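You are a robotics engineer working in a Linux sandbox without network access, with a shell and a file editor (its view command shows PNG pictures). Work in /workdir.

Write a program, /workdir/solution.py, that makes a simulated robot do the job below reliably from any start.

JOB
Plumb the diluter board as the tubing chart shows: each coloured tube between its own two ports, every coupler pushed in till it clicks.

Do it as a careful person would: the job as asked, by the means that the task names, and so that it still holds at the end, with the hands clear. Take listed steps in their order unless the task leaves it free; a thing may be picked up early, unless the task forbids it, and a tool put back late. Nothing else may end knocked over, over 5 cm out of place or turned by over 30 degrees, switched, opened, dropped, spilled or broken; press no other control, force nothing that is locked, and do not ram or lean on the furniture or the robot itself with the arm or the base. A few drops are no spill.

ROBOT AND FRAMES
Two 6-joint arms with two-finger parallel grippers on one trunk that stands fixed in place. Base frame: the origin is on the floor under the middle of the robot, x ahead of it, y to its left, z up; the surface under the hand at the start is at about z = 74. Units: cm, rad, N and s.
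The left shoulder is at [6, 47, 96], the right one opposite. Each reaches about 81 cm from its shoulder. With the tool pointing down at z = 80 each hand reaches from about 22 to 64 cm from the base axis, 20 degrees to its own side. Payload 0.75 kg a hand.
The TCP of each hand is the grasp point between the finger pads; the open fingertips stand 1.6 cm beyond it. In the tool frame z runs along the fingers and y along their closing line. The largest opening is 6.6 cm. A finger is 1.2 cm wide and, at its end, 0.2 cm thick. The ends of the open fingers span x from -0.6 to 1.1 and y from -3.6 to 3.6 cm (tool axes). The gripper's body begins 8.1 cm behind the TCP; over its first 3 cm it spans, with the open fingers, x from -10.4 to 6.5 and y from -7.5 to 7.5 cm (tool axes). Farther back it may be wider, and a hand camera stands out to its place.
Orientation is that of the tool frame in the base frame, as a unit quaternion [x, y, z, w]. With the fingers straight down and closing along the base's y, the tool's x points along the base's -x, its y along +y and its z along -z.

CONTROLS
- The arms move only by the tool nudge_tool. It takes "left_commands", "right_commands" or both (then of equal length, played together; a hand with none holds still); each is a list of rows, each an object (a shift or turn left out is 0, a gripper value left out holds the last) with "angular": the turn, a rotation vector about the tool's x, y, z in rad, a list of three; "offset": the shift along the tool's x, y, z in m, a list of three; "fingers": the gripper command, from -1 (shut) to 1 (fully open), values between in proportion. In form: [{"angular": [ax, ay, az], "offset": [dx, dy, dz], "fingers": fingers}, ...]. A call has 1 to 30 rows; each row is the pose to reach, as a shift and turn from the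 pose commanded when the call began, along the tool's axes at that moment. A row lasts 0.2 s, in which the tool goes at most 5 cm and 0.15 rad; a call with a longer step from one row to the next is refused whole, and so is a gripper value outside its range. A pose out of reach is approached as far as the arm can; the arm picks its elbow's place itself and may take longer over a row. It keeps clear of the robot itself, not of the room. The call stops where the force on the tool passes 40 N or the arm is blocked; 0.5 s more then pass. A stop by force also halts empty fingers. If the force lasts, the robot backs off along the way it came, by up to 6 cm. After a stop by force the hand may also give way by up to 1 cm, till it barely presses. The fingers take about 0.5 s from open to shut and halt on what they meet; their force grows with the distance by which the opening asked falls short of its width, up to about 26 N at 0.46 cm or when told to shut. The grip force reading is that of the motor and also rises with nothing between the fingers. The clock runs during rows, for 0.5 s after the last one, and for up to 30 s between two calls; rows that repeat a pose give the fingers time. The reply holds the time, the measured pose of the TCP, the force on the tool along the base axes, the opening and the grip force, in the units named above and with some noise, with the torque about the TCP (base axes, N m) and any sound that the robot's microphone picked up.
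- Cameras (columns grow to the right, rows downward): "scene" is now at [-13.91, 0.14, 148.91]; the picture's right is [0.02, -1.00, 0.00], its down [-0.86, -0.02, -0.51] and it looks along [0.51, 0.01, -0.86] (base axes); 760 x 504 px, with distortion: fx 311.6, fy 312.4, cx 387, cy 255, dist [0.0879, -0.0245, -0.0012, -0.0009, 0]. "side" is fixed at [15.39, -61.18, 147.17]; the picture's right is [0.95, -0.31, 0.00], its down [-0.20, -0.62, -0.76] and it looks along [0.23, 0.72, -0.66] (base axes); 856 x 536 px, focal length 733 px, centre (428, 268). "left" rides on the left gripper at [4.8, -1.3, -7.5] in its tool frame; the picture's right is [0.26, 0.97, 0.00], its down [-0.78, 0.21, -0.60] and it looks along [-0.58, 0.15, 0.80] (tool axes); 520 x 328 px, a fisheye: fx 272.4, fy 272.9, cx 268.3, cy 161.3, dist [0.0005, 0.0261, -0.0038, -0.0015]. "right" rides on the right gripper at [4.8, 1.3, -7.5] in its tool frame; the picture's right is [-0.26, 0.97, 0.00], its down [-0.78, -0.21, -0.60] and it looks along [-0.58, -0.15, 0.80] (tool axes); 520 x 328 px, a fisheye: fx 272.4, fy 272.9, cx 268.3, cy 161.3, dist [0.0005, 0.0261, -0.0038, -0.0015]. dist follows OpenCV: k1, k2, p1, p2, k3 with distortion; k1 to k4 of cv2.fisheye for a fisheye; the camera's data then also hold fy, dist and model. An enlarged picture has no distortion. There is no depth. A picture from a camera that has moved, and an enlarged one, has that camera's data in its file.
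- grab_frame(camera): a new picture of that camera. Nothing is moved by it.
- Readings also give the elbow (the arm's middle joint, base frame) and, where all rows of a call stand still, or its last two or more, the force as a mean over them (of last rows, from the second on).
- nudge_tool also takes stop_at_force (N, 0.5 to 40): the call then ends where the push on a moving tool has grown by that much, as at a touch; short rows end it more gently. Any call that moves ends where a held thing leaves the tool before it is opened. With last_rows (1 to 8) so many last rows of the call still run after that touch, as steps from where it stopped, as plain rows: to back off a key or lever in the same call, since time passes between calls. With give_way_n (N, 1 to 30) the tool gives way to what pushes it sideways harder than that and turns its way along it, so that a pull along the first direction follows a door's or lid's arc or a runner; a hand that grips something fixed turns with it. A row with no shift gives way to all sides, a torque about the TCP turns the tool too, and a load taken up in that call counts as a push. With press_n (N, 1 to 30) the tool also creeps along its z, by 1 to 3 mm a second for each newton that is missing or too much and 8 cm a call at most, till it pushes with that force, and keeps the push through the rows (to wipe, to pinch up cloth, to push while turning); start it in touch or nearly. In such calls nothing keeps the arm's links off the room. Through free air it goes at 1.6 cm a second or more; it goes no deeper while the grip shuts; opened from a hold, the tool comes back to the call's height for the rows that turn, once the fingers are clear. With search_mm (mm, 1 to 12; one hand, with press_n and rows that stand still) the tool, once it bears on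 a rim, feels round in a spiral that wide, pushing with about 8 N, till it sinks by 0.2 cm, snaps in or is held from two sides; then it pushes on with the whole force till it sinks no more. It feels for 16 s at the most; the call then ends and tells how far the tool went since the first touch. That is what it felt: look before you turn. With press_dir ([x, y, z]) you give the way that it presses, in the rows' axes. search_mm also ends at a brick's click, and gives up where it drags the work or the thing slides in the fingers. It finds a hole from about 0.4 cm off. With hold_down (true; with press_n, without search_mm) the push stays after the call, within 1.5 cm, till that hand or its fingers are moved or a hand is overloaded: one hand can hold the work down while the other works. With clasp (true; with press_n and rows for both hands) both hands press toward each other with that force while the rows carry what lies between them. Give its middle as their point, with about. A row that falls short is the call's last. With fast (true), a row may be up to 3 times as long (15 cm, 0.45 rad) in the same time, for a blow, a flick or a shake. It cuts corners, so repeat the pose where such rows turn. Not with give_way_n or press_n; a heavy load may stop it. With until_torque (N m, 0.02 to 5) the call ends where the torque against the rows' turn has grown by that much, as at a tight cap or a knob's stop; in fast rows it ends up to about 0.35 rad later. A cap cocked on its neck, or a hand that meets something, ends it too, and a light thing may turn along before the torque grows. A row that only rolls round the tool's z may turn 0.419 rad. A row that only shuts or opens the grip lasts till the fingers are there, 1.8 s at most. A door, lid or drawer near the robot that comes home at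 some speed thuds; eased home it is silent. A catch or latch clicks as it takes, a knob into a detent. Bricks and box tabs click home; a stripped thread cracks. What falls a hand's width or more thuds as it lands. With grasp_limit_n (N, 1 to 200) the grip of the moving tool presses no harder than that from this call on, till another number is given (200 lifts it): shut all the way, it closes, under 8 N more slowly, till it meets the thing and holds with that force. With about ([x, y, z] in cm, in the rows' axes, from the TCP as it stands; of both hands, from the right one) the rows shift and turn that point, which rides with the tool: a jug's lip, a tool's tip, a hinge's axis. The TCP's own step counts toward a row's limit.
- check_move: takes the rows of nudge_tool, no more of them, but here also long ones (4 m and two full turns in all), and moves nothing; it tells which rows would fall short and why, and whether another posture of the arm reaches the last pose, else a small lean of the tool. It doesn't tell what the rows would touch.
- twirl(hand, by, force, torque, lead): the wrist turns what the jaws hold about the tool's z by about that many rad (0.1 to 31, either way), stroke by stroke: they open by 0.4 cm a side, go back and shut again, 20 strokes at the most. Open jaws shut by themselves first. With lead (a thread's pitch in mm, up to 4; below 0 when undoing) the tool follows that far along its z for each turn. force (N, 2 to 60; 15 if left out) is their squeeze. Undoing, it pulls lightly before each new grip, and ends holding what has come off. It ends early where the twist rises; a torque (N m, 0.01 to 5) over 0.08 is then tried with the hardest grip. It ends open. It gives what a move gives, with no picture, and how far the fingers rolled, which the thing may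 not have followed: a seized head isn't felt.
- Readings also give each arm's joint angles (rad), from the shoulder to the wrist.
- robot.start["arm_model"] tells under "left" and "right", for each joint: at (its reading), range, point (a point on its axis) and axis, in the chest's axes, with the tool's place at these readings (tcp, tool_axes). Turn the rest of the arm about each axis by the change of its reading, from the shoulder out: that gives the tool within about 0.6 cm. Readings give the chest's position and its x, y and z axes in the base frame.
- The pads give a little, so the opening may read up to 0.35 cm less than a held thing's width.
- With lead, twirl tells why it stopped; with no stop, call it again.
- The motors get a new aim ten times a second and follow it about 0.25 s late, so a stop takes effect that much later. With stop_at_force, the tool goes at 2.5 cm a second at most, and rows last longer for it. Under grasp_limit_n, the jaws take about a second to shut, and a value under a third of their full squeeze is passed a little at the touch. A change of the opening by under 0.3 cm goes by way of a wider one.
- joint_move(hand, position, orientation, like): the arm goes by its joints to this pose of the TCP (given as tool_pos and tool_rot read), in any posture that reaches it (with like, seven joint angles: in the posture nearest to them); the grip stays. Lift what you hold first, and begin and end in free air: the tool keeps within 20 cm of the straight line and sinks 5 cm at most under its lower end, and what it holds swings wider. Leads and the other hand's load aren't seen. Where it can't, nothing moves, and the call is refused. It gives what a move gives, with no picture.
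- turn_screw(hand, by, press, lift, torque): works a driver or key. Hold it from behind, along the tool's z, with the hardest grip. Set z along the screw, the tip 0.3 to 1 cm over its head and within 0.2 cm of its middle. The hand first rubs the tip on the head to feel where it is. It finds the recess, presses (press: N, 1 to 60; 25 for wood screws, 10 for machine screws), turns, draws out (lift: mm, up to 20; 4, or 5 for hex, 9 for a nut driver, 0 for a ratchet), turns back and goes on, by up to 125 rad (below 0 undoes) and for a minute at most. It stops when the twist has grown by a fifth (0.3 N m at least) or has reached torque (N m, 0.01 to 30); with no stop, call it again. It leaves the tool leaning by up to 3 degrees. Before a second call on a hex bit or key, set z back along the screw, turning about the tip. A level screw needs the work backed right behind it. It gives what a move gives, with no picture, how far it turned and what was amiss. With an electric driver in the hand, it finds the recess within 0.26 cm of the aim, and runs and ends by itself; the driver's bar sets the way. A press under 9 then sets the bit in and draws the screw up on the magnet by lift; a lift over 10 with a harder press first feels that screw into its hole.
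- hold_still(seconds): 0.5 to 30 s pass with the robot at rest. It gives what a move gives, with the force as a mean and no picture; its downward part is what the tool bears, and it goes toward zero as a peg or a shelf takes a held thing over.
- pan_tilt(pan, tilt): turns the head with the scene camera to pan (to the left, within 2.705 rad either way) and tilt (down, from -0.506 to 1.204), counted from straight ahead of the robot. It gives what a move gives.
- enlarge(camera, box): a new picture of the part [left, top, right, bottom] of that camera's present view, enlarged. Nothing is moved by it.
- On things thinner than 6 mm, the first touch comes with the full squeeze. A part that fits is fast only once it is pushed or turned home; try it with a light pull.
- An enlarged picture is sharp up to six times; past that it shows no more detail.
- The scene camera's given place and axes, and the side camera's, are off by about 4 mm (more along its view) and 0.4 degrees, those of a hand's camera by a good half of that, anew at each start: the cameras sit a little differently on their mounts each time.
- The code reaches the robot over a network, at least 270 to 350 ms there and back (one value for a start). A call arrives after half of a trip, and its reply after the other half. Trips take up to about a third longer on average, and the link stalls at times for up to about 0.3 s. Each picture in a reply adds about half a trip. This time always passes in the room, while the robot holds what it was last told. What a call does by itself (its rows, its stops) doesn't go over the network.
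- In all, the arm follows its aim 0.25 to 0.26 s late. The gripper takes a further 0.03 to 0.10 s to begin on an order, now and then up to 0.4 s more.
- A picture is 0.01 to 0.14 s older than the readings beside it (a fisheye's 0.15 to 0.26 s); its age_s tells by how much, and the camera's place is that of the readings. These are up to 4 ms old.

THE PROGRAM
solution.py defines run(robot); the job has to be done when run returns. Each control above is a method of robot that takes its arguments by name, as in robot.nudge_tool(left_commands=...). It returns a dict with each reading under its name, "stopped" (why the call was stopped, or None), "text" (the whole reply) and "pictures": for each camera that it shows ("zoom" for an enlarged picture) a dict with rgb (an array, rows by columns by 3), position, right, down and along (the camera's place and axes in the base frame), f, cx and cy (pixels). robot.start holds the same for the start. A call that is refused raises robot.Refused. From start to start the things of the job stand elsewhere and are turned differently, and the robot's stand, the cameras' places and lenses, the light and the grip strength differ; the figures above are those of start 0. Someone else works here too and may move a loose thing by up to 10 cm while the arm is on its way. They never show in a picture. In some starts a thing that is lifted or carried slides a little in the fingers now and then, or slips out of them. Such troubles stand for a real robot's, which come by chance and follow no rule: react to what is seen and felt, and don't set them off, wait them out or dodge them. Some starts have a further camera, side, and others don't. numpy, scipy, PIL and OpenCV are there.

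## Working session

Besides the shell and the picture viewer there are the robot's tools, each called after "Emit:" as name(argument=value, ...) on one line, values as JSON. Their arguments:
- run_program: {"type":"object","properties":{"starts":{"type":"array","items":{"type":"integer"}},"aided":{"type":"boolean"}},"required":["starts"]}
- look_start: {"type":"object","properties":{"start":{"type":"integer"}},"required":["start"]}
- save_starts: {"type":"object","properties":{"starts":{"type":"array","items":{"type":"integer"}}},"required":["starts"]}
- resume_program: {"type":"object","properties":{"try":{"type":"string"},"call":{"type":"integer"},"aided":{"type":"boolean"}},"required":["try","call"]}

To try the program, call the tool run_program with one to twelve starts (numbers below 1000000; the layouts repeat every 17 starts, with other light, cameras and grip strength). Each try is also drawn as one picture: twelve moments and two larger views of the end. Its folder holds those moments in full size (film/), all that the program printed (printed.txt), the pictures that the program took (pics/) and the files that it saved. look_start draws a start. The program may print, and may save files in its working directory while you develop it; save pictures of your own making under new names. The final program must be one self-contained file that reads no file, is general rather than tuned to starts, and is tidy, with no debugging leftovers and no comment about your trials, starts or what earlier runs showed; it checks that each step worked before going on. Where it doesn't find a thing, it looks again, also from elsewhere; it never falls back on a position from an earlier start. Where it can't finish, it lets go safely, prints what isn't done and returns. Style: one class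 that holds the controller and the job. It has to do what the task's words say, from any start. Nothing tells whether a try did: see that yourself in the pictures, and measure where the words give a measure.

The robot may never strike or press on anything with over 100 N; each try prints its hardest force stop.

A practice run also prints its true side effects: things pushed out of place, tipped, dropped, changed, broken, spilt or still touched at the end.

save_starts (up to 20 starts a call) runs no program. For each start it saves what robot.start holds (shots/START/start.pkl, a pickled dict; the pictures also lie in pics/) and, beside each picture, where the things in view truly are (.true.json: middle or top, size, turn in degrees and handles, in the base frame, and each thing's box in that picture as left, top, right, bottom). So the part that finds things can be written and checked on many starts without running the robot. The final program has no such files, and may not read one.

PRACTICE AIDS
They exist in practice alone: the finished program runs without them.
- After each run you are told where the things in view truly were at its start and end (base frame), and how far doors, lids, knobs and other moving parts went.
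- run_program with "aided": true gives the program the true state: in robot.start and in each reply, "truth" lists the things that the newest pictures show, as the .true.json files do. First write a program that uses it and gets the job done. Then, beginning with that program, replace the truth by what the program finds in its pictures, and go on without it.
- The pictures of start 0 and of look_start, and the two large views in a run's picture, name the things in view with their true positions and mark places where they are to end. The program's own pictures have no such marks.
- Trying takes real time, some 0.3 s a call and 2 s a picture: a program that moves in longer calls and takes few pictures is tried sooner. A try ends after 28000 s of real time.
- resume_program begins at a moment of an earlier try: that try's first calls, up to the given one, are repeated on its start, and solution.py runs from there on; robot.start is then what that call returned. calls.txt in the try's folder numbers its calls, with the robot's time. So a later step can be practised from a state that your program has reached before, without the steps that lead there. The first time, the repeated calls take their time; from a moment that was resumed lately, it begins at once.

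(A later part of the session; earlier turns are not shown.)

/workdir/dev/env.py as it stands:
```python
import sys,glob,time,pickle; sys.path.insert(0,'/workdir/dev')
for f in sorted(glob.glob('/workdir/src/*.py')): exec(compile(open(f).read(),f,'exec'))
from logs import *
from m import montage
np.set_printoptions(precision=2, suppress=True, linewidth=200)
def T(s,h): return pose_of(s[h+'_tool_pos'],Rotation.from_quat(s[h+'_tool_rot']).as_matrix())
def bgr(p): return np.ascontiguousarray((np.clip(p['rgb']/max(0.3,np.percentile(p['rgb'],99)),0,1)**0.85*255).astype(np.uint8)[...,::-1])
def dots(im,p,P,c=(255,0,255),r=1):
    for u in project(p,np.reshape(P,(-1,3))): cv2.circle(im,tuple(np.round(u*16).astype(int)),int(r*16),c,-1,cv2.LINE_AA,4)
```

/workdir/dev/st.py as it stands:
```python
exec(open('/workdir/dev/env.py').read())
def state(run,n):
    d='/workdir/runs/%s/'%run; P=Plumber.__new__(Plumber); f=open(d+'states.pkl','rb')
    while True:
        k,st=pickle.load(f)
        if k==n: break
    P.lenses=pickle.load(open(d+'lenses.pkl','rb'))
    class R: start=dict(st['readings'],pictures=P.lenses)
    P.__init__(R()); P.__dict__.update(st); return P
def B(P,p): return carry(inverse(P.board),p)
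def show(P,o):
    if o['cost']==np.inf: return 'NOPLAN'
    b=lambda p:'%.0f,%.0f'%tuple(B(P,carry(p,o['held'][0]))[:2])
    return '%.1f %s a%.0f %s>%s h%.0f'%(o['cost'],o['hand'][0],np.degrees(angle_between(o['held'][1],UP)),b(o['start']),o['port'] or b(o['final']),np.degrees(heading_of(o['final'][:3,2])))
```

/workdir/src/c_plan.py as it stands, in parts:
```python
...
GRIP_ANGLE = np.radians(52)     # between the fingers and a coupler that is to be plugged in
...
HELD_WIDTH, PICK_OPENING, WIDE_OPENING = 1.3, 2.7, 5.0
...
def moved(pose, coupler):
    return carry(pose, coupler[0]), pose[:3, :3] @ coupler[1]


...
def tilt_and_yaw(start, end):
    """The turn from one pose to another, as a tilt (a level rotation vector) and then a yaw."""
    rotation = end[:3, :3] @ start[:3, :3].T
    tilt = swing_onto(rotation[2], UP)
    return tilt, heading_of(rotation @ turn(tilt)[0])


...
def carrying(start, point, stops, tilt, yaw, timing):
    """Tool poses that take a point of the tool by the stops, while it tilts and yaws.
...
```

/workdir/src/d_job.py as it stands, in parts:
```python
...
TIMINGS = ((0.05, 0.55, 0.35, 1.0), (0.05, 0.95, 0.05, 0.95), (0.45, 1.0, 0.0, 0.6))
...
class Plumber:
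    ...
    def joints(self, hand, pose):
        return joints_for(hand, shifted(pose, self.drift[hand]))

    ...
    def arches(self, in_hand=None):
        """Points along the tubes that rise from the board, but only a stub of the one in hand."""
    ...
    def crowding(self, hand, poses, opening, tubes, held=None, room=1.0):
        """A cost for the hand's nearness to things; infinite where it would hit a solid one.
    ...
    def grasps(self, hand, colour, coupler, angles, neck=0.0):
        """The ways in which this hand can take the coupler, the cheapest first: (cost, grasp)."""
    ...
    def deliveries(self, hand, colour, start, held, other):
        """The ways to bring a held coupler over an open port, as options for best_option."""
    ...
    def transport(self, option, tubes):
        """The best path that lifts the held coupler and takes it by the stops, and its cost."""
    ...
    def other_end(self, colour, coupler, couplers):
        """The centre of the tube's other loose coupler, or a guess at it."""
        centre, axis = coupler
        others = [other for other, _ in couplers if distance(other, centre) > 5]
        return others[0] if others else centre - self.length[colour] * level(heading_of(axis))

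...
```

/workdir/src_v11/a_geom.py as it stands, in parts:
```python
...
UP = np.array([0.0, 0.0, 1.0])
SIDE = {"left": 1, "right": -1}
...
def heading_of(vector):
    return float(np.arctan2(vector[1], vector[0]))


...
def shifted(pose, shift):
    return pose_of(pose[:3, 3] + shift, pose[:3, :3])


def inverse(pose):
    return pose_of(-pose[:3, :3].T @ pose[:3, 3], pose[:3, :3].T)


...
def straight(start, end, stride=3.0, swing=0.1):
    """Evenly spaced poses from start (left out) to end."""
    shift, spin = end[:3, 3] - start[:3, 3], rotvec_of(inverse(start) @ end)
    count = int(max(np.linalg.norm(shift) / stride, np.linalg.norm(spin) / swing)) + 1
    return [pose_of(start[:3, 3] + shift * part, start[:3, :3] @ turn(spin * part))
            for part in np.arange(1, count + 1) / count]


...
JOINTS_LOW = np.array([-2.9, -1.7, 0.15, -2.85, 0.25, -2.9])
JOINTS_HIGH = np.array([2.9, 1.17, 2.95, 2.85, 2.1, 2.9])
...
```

View /workdir/view/a.png

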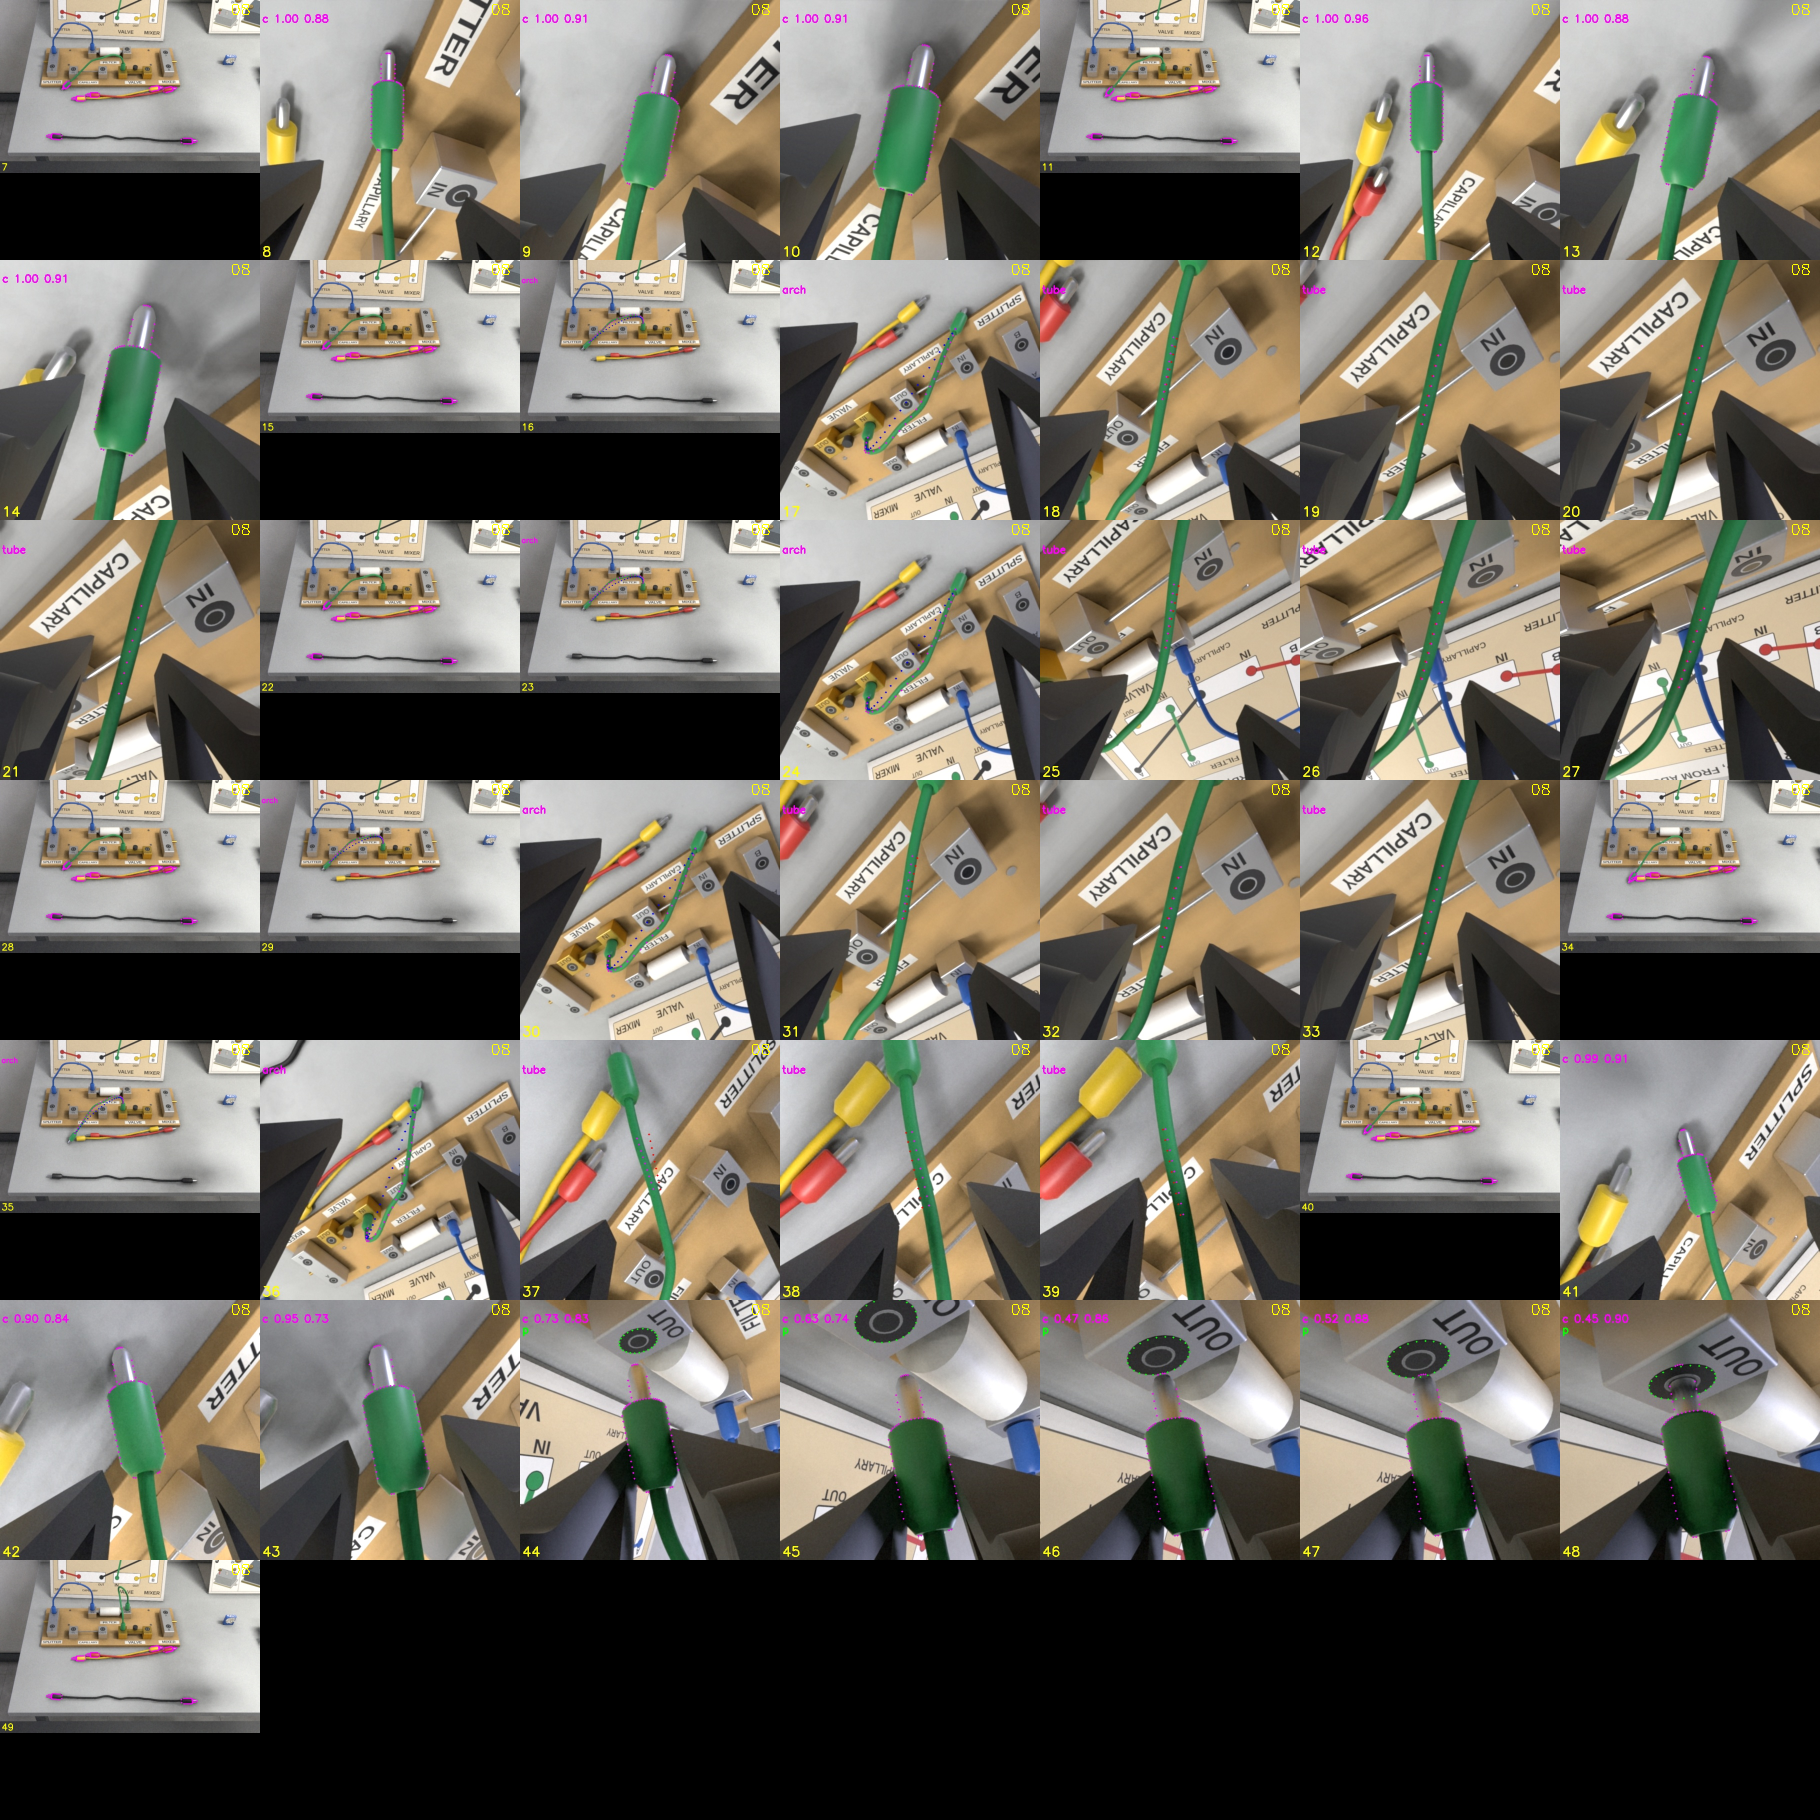

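```bash
cd /workdir && cat > dev/w5.py <<'E'
exec(open('/workdir/dev/st.py').read())
P=state('041_start850008',int(sys.argv[1])); P.failures=[]
colour='green'; coupler=P.loose[colour][0]; print(B(P,coupler[0]),coupler[1])
for hand in SIDE:
    for cost,grasp in P.grasps(hand,colour,coupler,[GRIP_ANGLE])[:4]:
        held=moved(inverse(grasp),coupler)
        os_=sorted(P.deliveries(hand,colour,grasp,held,P.other_end(colour,coupler,[coupler])),key=lambda o:o['cost'])
        print(hand,'grasp %.1f'%cost,'heading %.0f'%np.degrees(heading_of(grasp[:3,2])),P.joints(hand,grasp))
        for o in os_[:4]:
            e,path=P.transport(o,P.arches(colour))
            print('    ',show(P,o),[B(P,s)[:2].round() for s in o['stops']],'yaw %.0f'%np.degrees(tilt_and_yaw(grasp,o['final'])[1]),'transport %.1f'%e)
            if e>6:
              for extra in (0,8):
                for timing in TIMINGS:
                    rise=straight(grasp,shifted(grasp,(81+extra-coupler[0][2])*UP),1.5)
                    p=rise+carrying(rise[-1],held[0],[s+extra*UP for s in o['stops']],*tilt_and_yaw(grasp,o['final']),timing)
                    q=np.array([P.joints(hand,x) for x in p]); m=np.minimum(q-JOINTS_LOW,JOINTS_HIGH-q)
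                    if o is os_[0]: print('         ',extra,timing,'margins',m.min(0),'jump %.2f'%np.abs(np.diff(q,axis=0)).max(),'crowd %.1f'%P.crowding(hand,p[len(rise)-1::2],HELD_WIDTH,P.arches(colour),held))
E
python dev/w5.py 16
```

```text
[-9.36 14.12 75.74] [ 0.04  0.56 -0.83]
left grasp 0.0 heading -94 [ 0.65  0.83  1.29  0.34  0.88 -1.18]
left grasp 0.1 heading -58 [ 0.71  0.74  1.48  0.19  0.59 -0.87]
left grasp 0.9 heading -2 [ 0.95  0.76  1.62 -1.21  0.62  1.11]
left grasp 1.4 heading -33 [ 0.78  0.7   1.6  -0.25  0.4  -0.25]
right grasp 9.8 heading 20 [ 1.13  1.15  0.97 -1.38  0.67  2.52]
     7.1 r a52 -9,14>filter out h70 [array([-14., -14.]), array([ 4., -8.])] yaw 74 transport inf
          0 (0.05, 0.55, 0.35, 1.0) margins [ 1.77  0.06  0.67 -0.2   0.03 -0.18] jump 6.10 crowd 0.0
          0 (0.05, 0.95, 0.05, 0.95) margins [ 1.77  0.06  0.64 -0.24  0.11 -0.22] jump 6.16 crowd 0.0
          0 (0.45, 1.0, 0.0, 0.6) margins [ 1.77  0.06  0.84 -0.18  0.09 -0.2 ] jump 6.07 crowd 0.0
          8 (0.05, 0.55, 0.35, 1.0) margins [ 1.77  0.06  0.71  0.17 -0.19  0.2 ] jump 5.00 crowd 0.0
          8 (0.05, 0.95, 0.05, 0.95) margins [ 1.77  0.06  0.69 -0.14 -0.12 -0.1 ] jump 5.86 crowd 0.0
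          8 (0.45, 1.0, 0.0, 0.6) margins [ 1.77  0.06  0.84 -0.06 -0.09 -0.2 ] jump 5.81 crowd 0.0
     7.5 r a52 -9,14>filter out h80 [array([-14., -14.]), array([ 4., -8.])] yaw 84 transport inf
     7.6 r a52 -9,14>filter out h60 [array([-14., -14.]), array([ 4., -8.])] yaw 64 transport inf
     8.3 r a52 -9,14>filter out h90 [array([-14., -14.]), array([ 5., -8.])] yaw 94 transport inf
```

```bash
cd /workdir; ls; wc -l src/*.py; md5sum solution.py dev/solution_037.py; diff -r src src_v11
```

```text
__pycache__
dev
pics
runs
shots
solution.py
src
src_v1
src_v10
src_v11
src_v2
src_v3
src_v4
src_v5
src_v6
src_v7
src_v8
src_v9
start0
view
  197 src/a_geom.py
  555 src/b_vision.py
  185 src/c_plan.py
  954 src/d_job.py
 1891 total
7457e42c172861b7fe0916186cfd1fbb  solution.py
028a9d0f2555025566da4afe4899bb46  dev/solution_037.py
diff -r src/b_vision.py src_v11/b_vision.py
271,274c271
<     """This guess at a tube's course, toppled and bent so as to lie on it in all these pictures."""
<     chord = unit(curve[-1] - curve[0])
<     aside = np.cross(chord, curve - curve[0])
<     rise = np.cross(aside, chord)
---
>     """This guess at a tube's course, bent so as to lie on the tube in all of these pictures."""
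276c273
<     modes = np.column_stack([np.sin(share), 0.5 * np.sin(2 * share)])
---
>     modes = np.column_stack([np.sin(share), 0.5 * np.sin(share) * np.sin(2 * share)])
280,282c277,278
<         bare, scale = np.uint8(likeness(picture, colour, depth) < 0.3), picture["f"] / depth
<         on_tube = 1 - 1.5 * np.tanh(cv2.distanceTransform(bare, cv2.DIST_L2, 3) / scale)
<         views.append((picture, scale, on_tube))
---
>         bare = np.uint8(likeness(picture, colour, depth) < 0.3)
>         views.append((picture, cv2.distanceTransform(bare, cv2.DIST_L2, 3) * depth / picture["f"]))
285,286c281
<         topple, bends = trials[:, :1, None] / 4, trials[:, 1:].reshape(-1, 2, 3)
<         return curve + (np.cos(topple) - 1) * rise + np.sin(topple) * aside + modes @ bends
---
>         return curve + modes @ trials.reshape(-1, 2, 3)
289,295c284,287
<         curves, traced = bent(trials), 0
<         for picture, scale, on_tube in views:
<             pixels = project(picture, curves)
<             steps = np.linalg.norm(np.gradient(pixels, axis=1), axis=-1) / scale
<             traced += (np.minimum(steps, 1.5) * sample(on_tube, pixels)).sum(axis=1)
<         return (traced - 0.3 * (run_of(curves) - run_of(curve)) ** 2
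<                 - 0.02 * (trials ** 2).sum(axis=1))
---
>         curves = bent(trials)
>         astray = sum(np.tanh(sample(gaps, project(picture, curves))) for picture, gaps in views)
>         return (-astray.mean(axis=1) - 0.01 * (run_of(curves) - run_of(curve)) ** 2
>                 - 0.001 * (trials ** 2).sum(axis=1))
297,300c289
<     fits = [climb(score, scattered([1.5, 6, 6, 6, 4, 4, 4], 6000) + topple * np.eye(7)[0],
<                   np.ones(7), 12) for topple in (-6, -3, 0, 3, 6)]
<     best, _ = max(fits, key=lambda fit: fit[1])
<     return along_line(bent(best[None])[0], len(curve))
---
>     return bent(climb(score, scattered([8, 8, 8, 3, 3, 3], 20000), np.ones(6), 12)[0])[0]
diff -r src/c_plan.py src_v11/c_plan.py
154,161d153
< def winding(heading, yaw, bearings):
<     """How far a tube ends up wound round the hand that yaws to this heading with its coupler.
< 
<     bearings are those of the tube's other end from the coupler, all along the way."""
<     first, *_, last = np.unwrap(bearings)
<     return abs(wrapped(heading - yaw - first) + yaw - (last - first))
< 
< 
diff -r src/d_job.py src_v11/d_job.py
7c7
< SHIFT_COST, STUCK_COST, WRAP_COST = 2.5, 25.0, 50.0
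---
> SHIFT_COST, STUCK_COST = 2.5, 25.0
491,493c491
<         """Ways for a coupler to go to a port.
< 
<         Each is (cost, detour, how the other end will then be, its bearings along the way)."""
---
>         """Ways for a coupler to go to a port: (cost, detour, how the other end will then be)."""
512,513c510
<                 yield (cost, detour, standing_at(end, hover),
<                        [heading_of(other - centre), heading_of(end - hover)])
---
>                 yield cost, detour, standing_at(end, hover)
517c514
<                 yield cost, detour, (anchor, -UP), [heading_of(anchor - point) for point in line]
---
>                 yield cost, detour, (anchor, -UP)
526,530c523,525
<                 heading, yaw = heading_of(final[:3, 2]), tilt_and_yaw(start, final)[1]
<                 hover = self.port(name, HOVER_Z) - 1.8 * level(heading)
<                 for route_cost, detour, end, bearings in routes:
<                     twist = (0.7 * yaw ** 2
<                              + WRAP_COST * ramp(winding(heading, yaw, bearings), 2.2, 3.5))
---
>                 hover = self.port(name, HOVER_Z) - 1.8 * level(heading_of(final[:3, 2]))
>                 twist = 0.7 * tilt_and_yaw(start, final)[1] ** 2
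>                 for route_cost, detour, end in routes:
```

```bash
cd /workdir; cat src/c_plan.py
```

```text
# ---------------------------------------------------------------- shapes and ways

GRIP_ANGLE = np.radians(52)     # between the fingers and a coupler that is to be plugged in
FINGER_CORNER = np.array([0.55, 0.0, 1.6])
NECK = 3.4                      # from a coupler's centre to where its tube can be gripped instead
HELD_WIDTH, PICK_OPENING, WIDE_OPENING = 1.3, 2.7, 5.0
SEATED_Z, HOVER_Z = 78.85, 82.8
STANDOFF = 0.65                 # of a tube's length: how far a loose end stands from an upright one
LONGEST_TUBE = 45.0
DECK_X, DECK_Z = 17.7, 84.1     # the arms keep out of what is behind and below this edge
TABLE_TOP = (-31, 11), (-42, 27.5)      # in the board's frame
OVERHANG = (-33, 11), (-42, 38)         # where a coloured end may hang; black is lost on the floor
BACK_AREA = (10, 22), (-22, 29)         # behind the board, clear of the things on its right

# The board's parts, as (x from, x to, y from, y to, top).
BOARD_PARTS = np.array(
    [(-PLATE_X, PLATE_X, -PLATE_Y, PLATE_Y, PLATE_Z), (-5.5, 5.2, 17.3, 20.7, PORT_Z),
     (-5.5, 5.2, -20.7, -17.3, PORT_Z), (3.2, 6.4, -4.6, 4.6, 78.4),
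     (-5.4, -3.4, -12.0, 12.0, 77.3), (-5.3, -3.5, -8.9, -7.1, 79.2),
     (-0.5, 0.5, 20.7, 23.0, 77.2), (-0.5, 0.5, -23.0, -20.7, 77.2)]
    + [(x - 2.0, x + 1.4, y - 1.5, y + 1.5, PORT_Z) for x, y in PORT_XY if abs(y) < 15])
KNOB = (-4.4, -8.0)


def box_points(low, high, spacing=1.5):
    """Points all over the surface of a box."""
    lines = [np.linspace(a, b, int(np.ceil((b - a) / spacing)) + 1) for a, b in zip(low, high)]
    points = np.stack(np.meshgrid(*lines), axis=-1).reshape(-1, 3)
    return points[((points == low) | (points == high)).any(axis=1)]


@functools.cache
def gripper_points(opening):
    """The surface of a gripper, its cameras and its wrist, in the tool frame."""
    grid = np.meshgrid([0, 0.5, 1, 1.6, 2.4, 3.4, 4.5, 5.6, 6.8, 8], [-1, 0, 1], [0, 1])
    fingers = [finger_points(opening, sign, *grid).reshape(-1, 3) for sign in (1, -1)]
    return np.concatenate(fingers + [
        box_points((-3.5, -7.5, -10.4), (2.6, 7.5, -8.0)),
        box_points((3.0, -2.4, -11.0), (6.3, 2.4, -7.0)),
        box_points((-11.2, -2.2, -13.8), (-5.0, 2.2, -9.6), 2.1),
        box_points((-3.5, -3.5, -23.0), (3.5, 3.5, -11.0), 2.4)])


@functools.cache
def gripper_tree(opening):
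    return cKDTree(gripper_points(opening))


def solid_gaps(points, parts):
    """How far points in the board's frame are from the table, its far right and these parts."""
    x, y, z = np.moveaxis(points, -1, 0)
    far_right = np.maximum(11.5 + CHART_LEAN * (z - TABLE_Z) - x, y - BACK_AREA[1][0])
    gaps = np.minimum(z - TABLE_Z, far_right)
    low = z < parts[:, 4].max() + 2
    x, y, z = x[low, None], y[low, None], z[low, None]
    beyond = np.stack([np.maximum(parts[:, 0] - x, x - parts[:, 1]),
                       np.maximum(parts[:, 2] - y, y - parts[:, 3]), z - parts[:, 4]])
    outside = np.linalg.norm(np.maximum(beyond, 0), axis=0) + np.minimum(beyond.max(axis=0), 0)
    gaps[low] = np.minimum(gaps[low], outside.min(axis=1))
    return gaps


def chart_gaps(points):
    """How far points in the chart's frame are from it."""
    x, y, z = np.moveaxis(points, -1, 0)
    return np.maximum(CHART_LEAN * (z - TABLE_Z) - x, np.abs(y) - CHART_Y)


def arch(first, second, length):
    """Points along a tube whose couplers' centres are this far apart when it lies straight."""
    part = np.linspace(0, 1, 25)[:, None]
    (start, leave), (end, arrive) = [(centre - TIP * axis, -axis)
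                                     for centre, axis in (first, second)]
    for handle in np.arange(1.0, length):
        curve = ((1 - part) ** 3 * start + 3 * (1 - part) ** 2 * part * (start + handle * leave)
                 + 3 * (1 - part) * part ** 2 * (end + handle * arrive) + part ** 3 * end)
        if run_of(curve) > length - 2 * TIP:
            break
    return curve


def grasp_pose(centre, axis, inward, angle, aside):
    """The tool's pose on a coupler, the fingers coming in along inward, at angle to its axis.

    The coupler lies aside from the middle between the fingers. Their ends stay well behind the
    barrel's front, which has to reach the port."""
    rotation = axes(np.cos(angle) * axis + np.sin(angle) * inward, axis)
    standing = ramp(abs(axis[2]), 0.2, 0.6)
    lowest = (max(np.cos(angle), 0) * 2 * FINGER_CORNER[0]
              + 1.2 * abs(rotation[2, 1]) * (1 - standing))
    depth = 0.57 - lowest + 0.25 * standing
    corner = centre - 0.15 * axis + depth * inward - aside * rotation[:, 1]
    return pose_of(corner - rotation @ FINGER_CORNER, rotation)


def neck_of(held):
    """How far behind the usual place the fingers have this coupler."""
    return float((held[0] - FINGER_CORNER) @ held[1]) - 0.15


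def by_its_arch(plan):
    return neck_of(plan["held"]) > NECK + 0.5


def backed_off(grasp, back):
    """The pose from which the fingers slide onto a coupler."""
    return shifted(grasp, back * unit(UP - 2 * grasp[:3, 2]))


def posed(held, centre, axis, inward):
    """The tool's pose that has the held coupler at this place, the fingers coming along inward."""
    rotation = axes(axis, inward) @ axes(held[1], UP).T
    return pose_of(centre - rotation @ held[0], rotation)


def straightened(curve, index):
    """The coupler at the curve's end, were the tube straight from this point on, and how far."""
    axis = unit(curve[index + 1] - curve[index - 1])
    neck = run_of(curve[index:]) + TIP
    return (curve[index] + neck * axis, axis), neck


def moved(pose, coupler):
    return carry(pose, coupler[0]), pose[:3, :3] @ coupler[1]


def standing_at(place, port):
    """A loose coupler that stands on its tip at this place, its tube arching over from the port."""
    axis = 0.6 * unit((place - port) * [1, 1, 0]) - 0.8 * UP
    return np.array([*place[:2], TABLE_Z + resting_height(axis)]), axis


def along_line(stops, count):
    """Evenly spaced points on the line through these stops."""
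    run = np.concatenate([[0], np.cumsum(np.linalg.norm(np.diff(stops, axis=0), axis=1) + 1e-6)])
    marks = np.linspace(0, run[-1], count)
    return np.column_stack([np.interp(marks, run, column) for column in np.transpose(stops)])


def swing_onto(direction, goal):
    """The least turn, as a rotation vector, that takes one direction onto another."""
    return unit(np.cross(direction, goal)) * angle_between(direction, goal)


def tilt_and_yaw(start, end):
    """The turn from one pose to another, as a tilt (a level rotation vector) and then a yaw."""
    rotation = end[:3, :3] @ start[:3, :3].T
    tilt = swing_onto(rotation[2], UP)
    return tilt, heading_of(rotation @ turn(tilt)[0])


def winding(heading, yaw, bearings):
    """How far a tube ends up wound round the hand that yaws to this heading with its coupler.

    bearings are those of the tube's other end from the coupler, all along the way."""
    first, *_, last = np.unwrap(bearings)
    return abs(wrapped(heading - yaw - first) + yaw - (last - first))


def carrying(start, point, stops, tilt, yaw, timing):
    """Tool poses that take a point of the tool by the stops, while it tilts and yaws.

    timing gives the shares of the way at which tilting, then yawing, begin and end."""
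    stops = np.array([carry(start, point), *stops])
    rate = np.linalg.norm(tilt) / (timing[1] - timing[0]) + abs(yaw) / (timing[3] - timing[2])
    count = int(max(run_of(stops) / 2, rate / 0.09)) + 2
    path = []
    for share, place in zip(np.linspace(0, 1, count), along_line(stops, count)):
        rotation = (turn(UP * yaw * ramp(share, *timing[2:]))
                    @ turn(tilt * ramp(share, *timing[:2])) @ start[:3, :3])
        path.append(pose_of(place - rotation @ point, rotation))
    return path[1:]


def trailed(loose, stops, length, standoff):
    """Where a tube's loose end comes to rest when the other goes by the stops.

    standoff is the share of the tube's length that the ends are then apart at the most."""
    loose = loose[:2]
    for share, held in zip(np.linspace(0, 1, 40), along_line(stops, 40)[:, :2]):
        reach = length * (1 - (1 - standoff) * ramp(share, 0, 0.5))
        loose = held + unit(loose - held) * np.clip(distance(loose, held), 0.85 * reach, reach)
    return np.array([*loose, TABLE_Z + BARREL])
```

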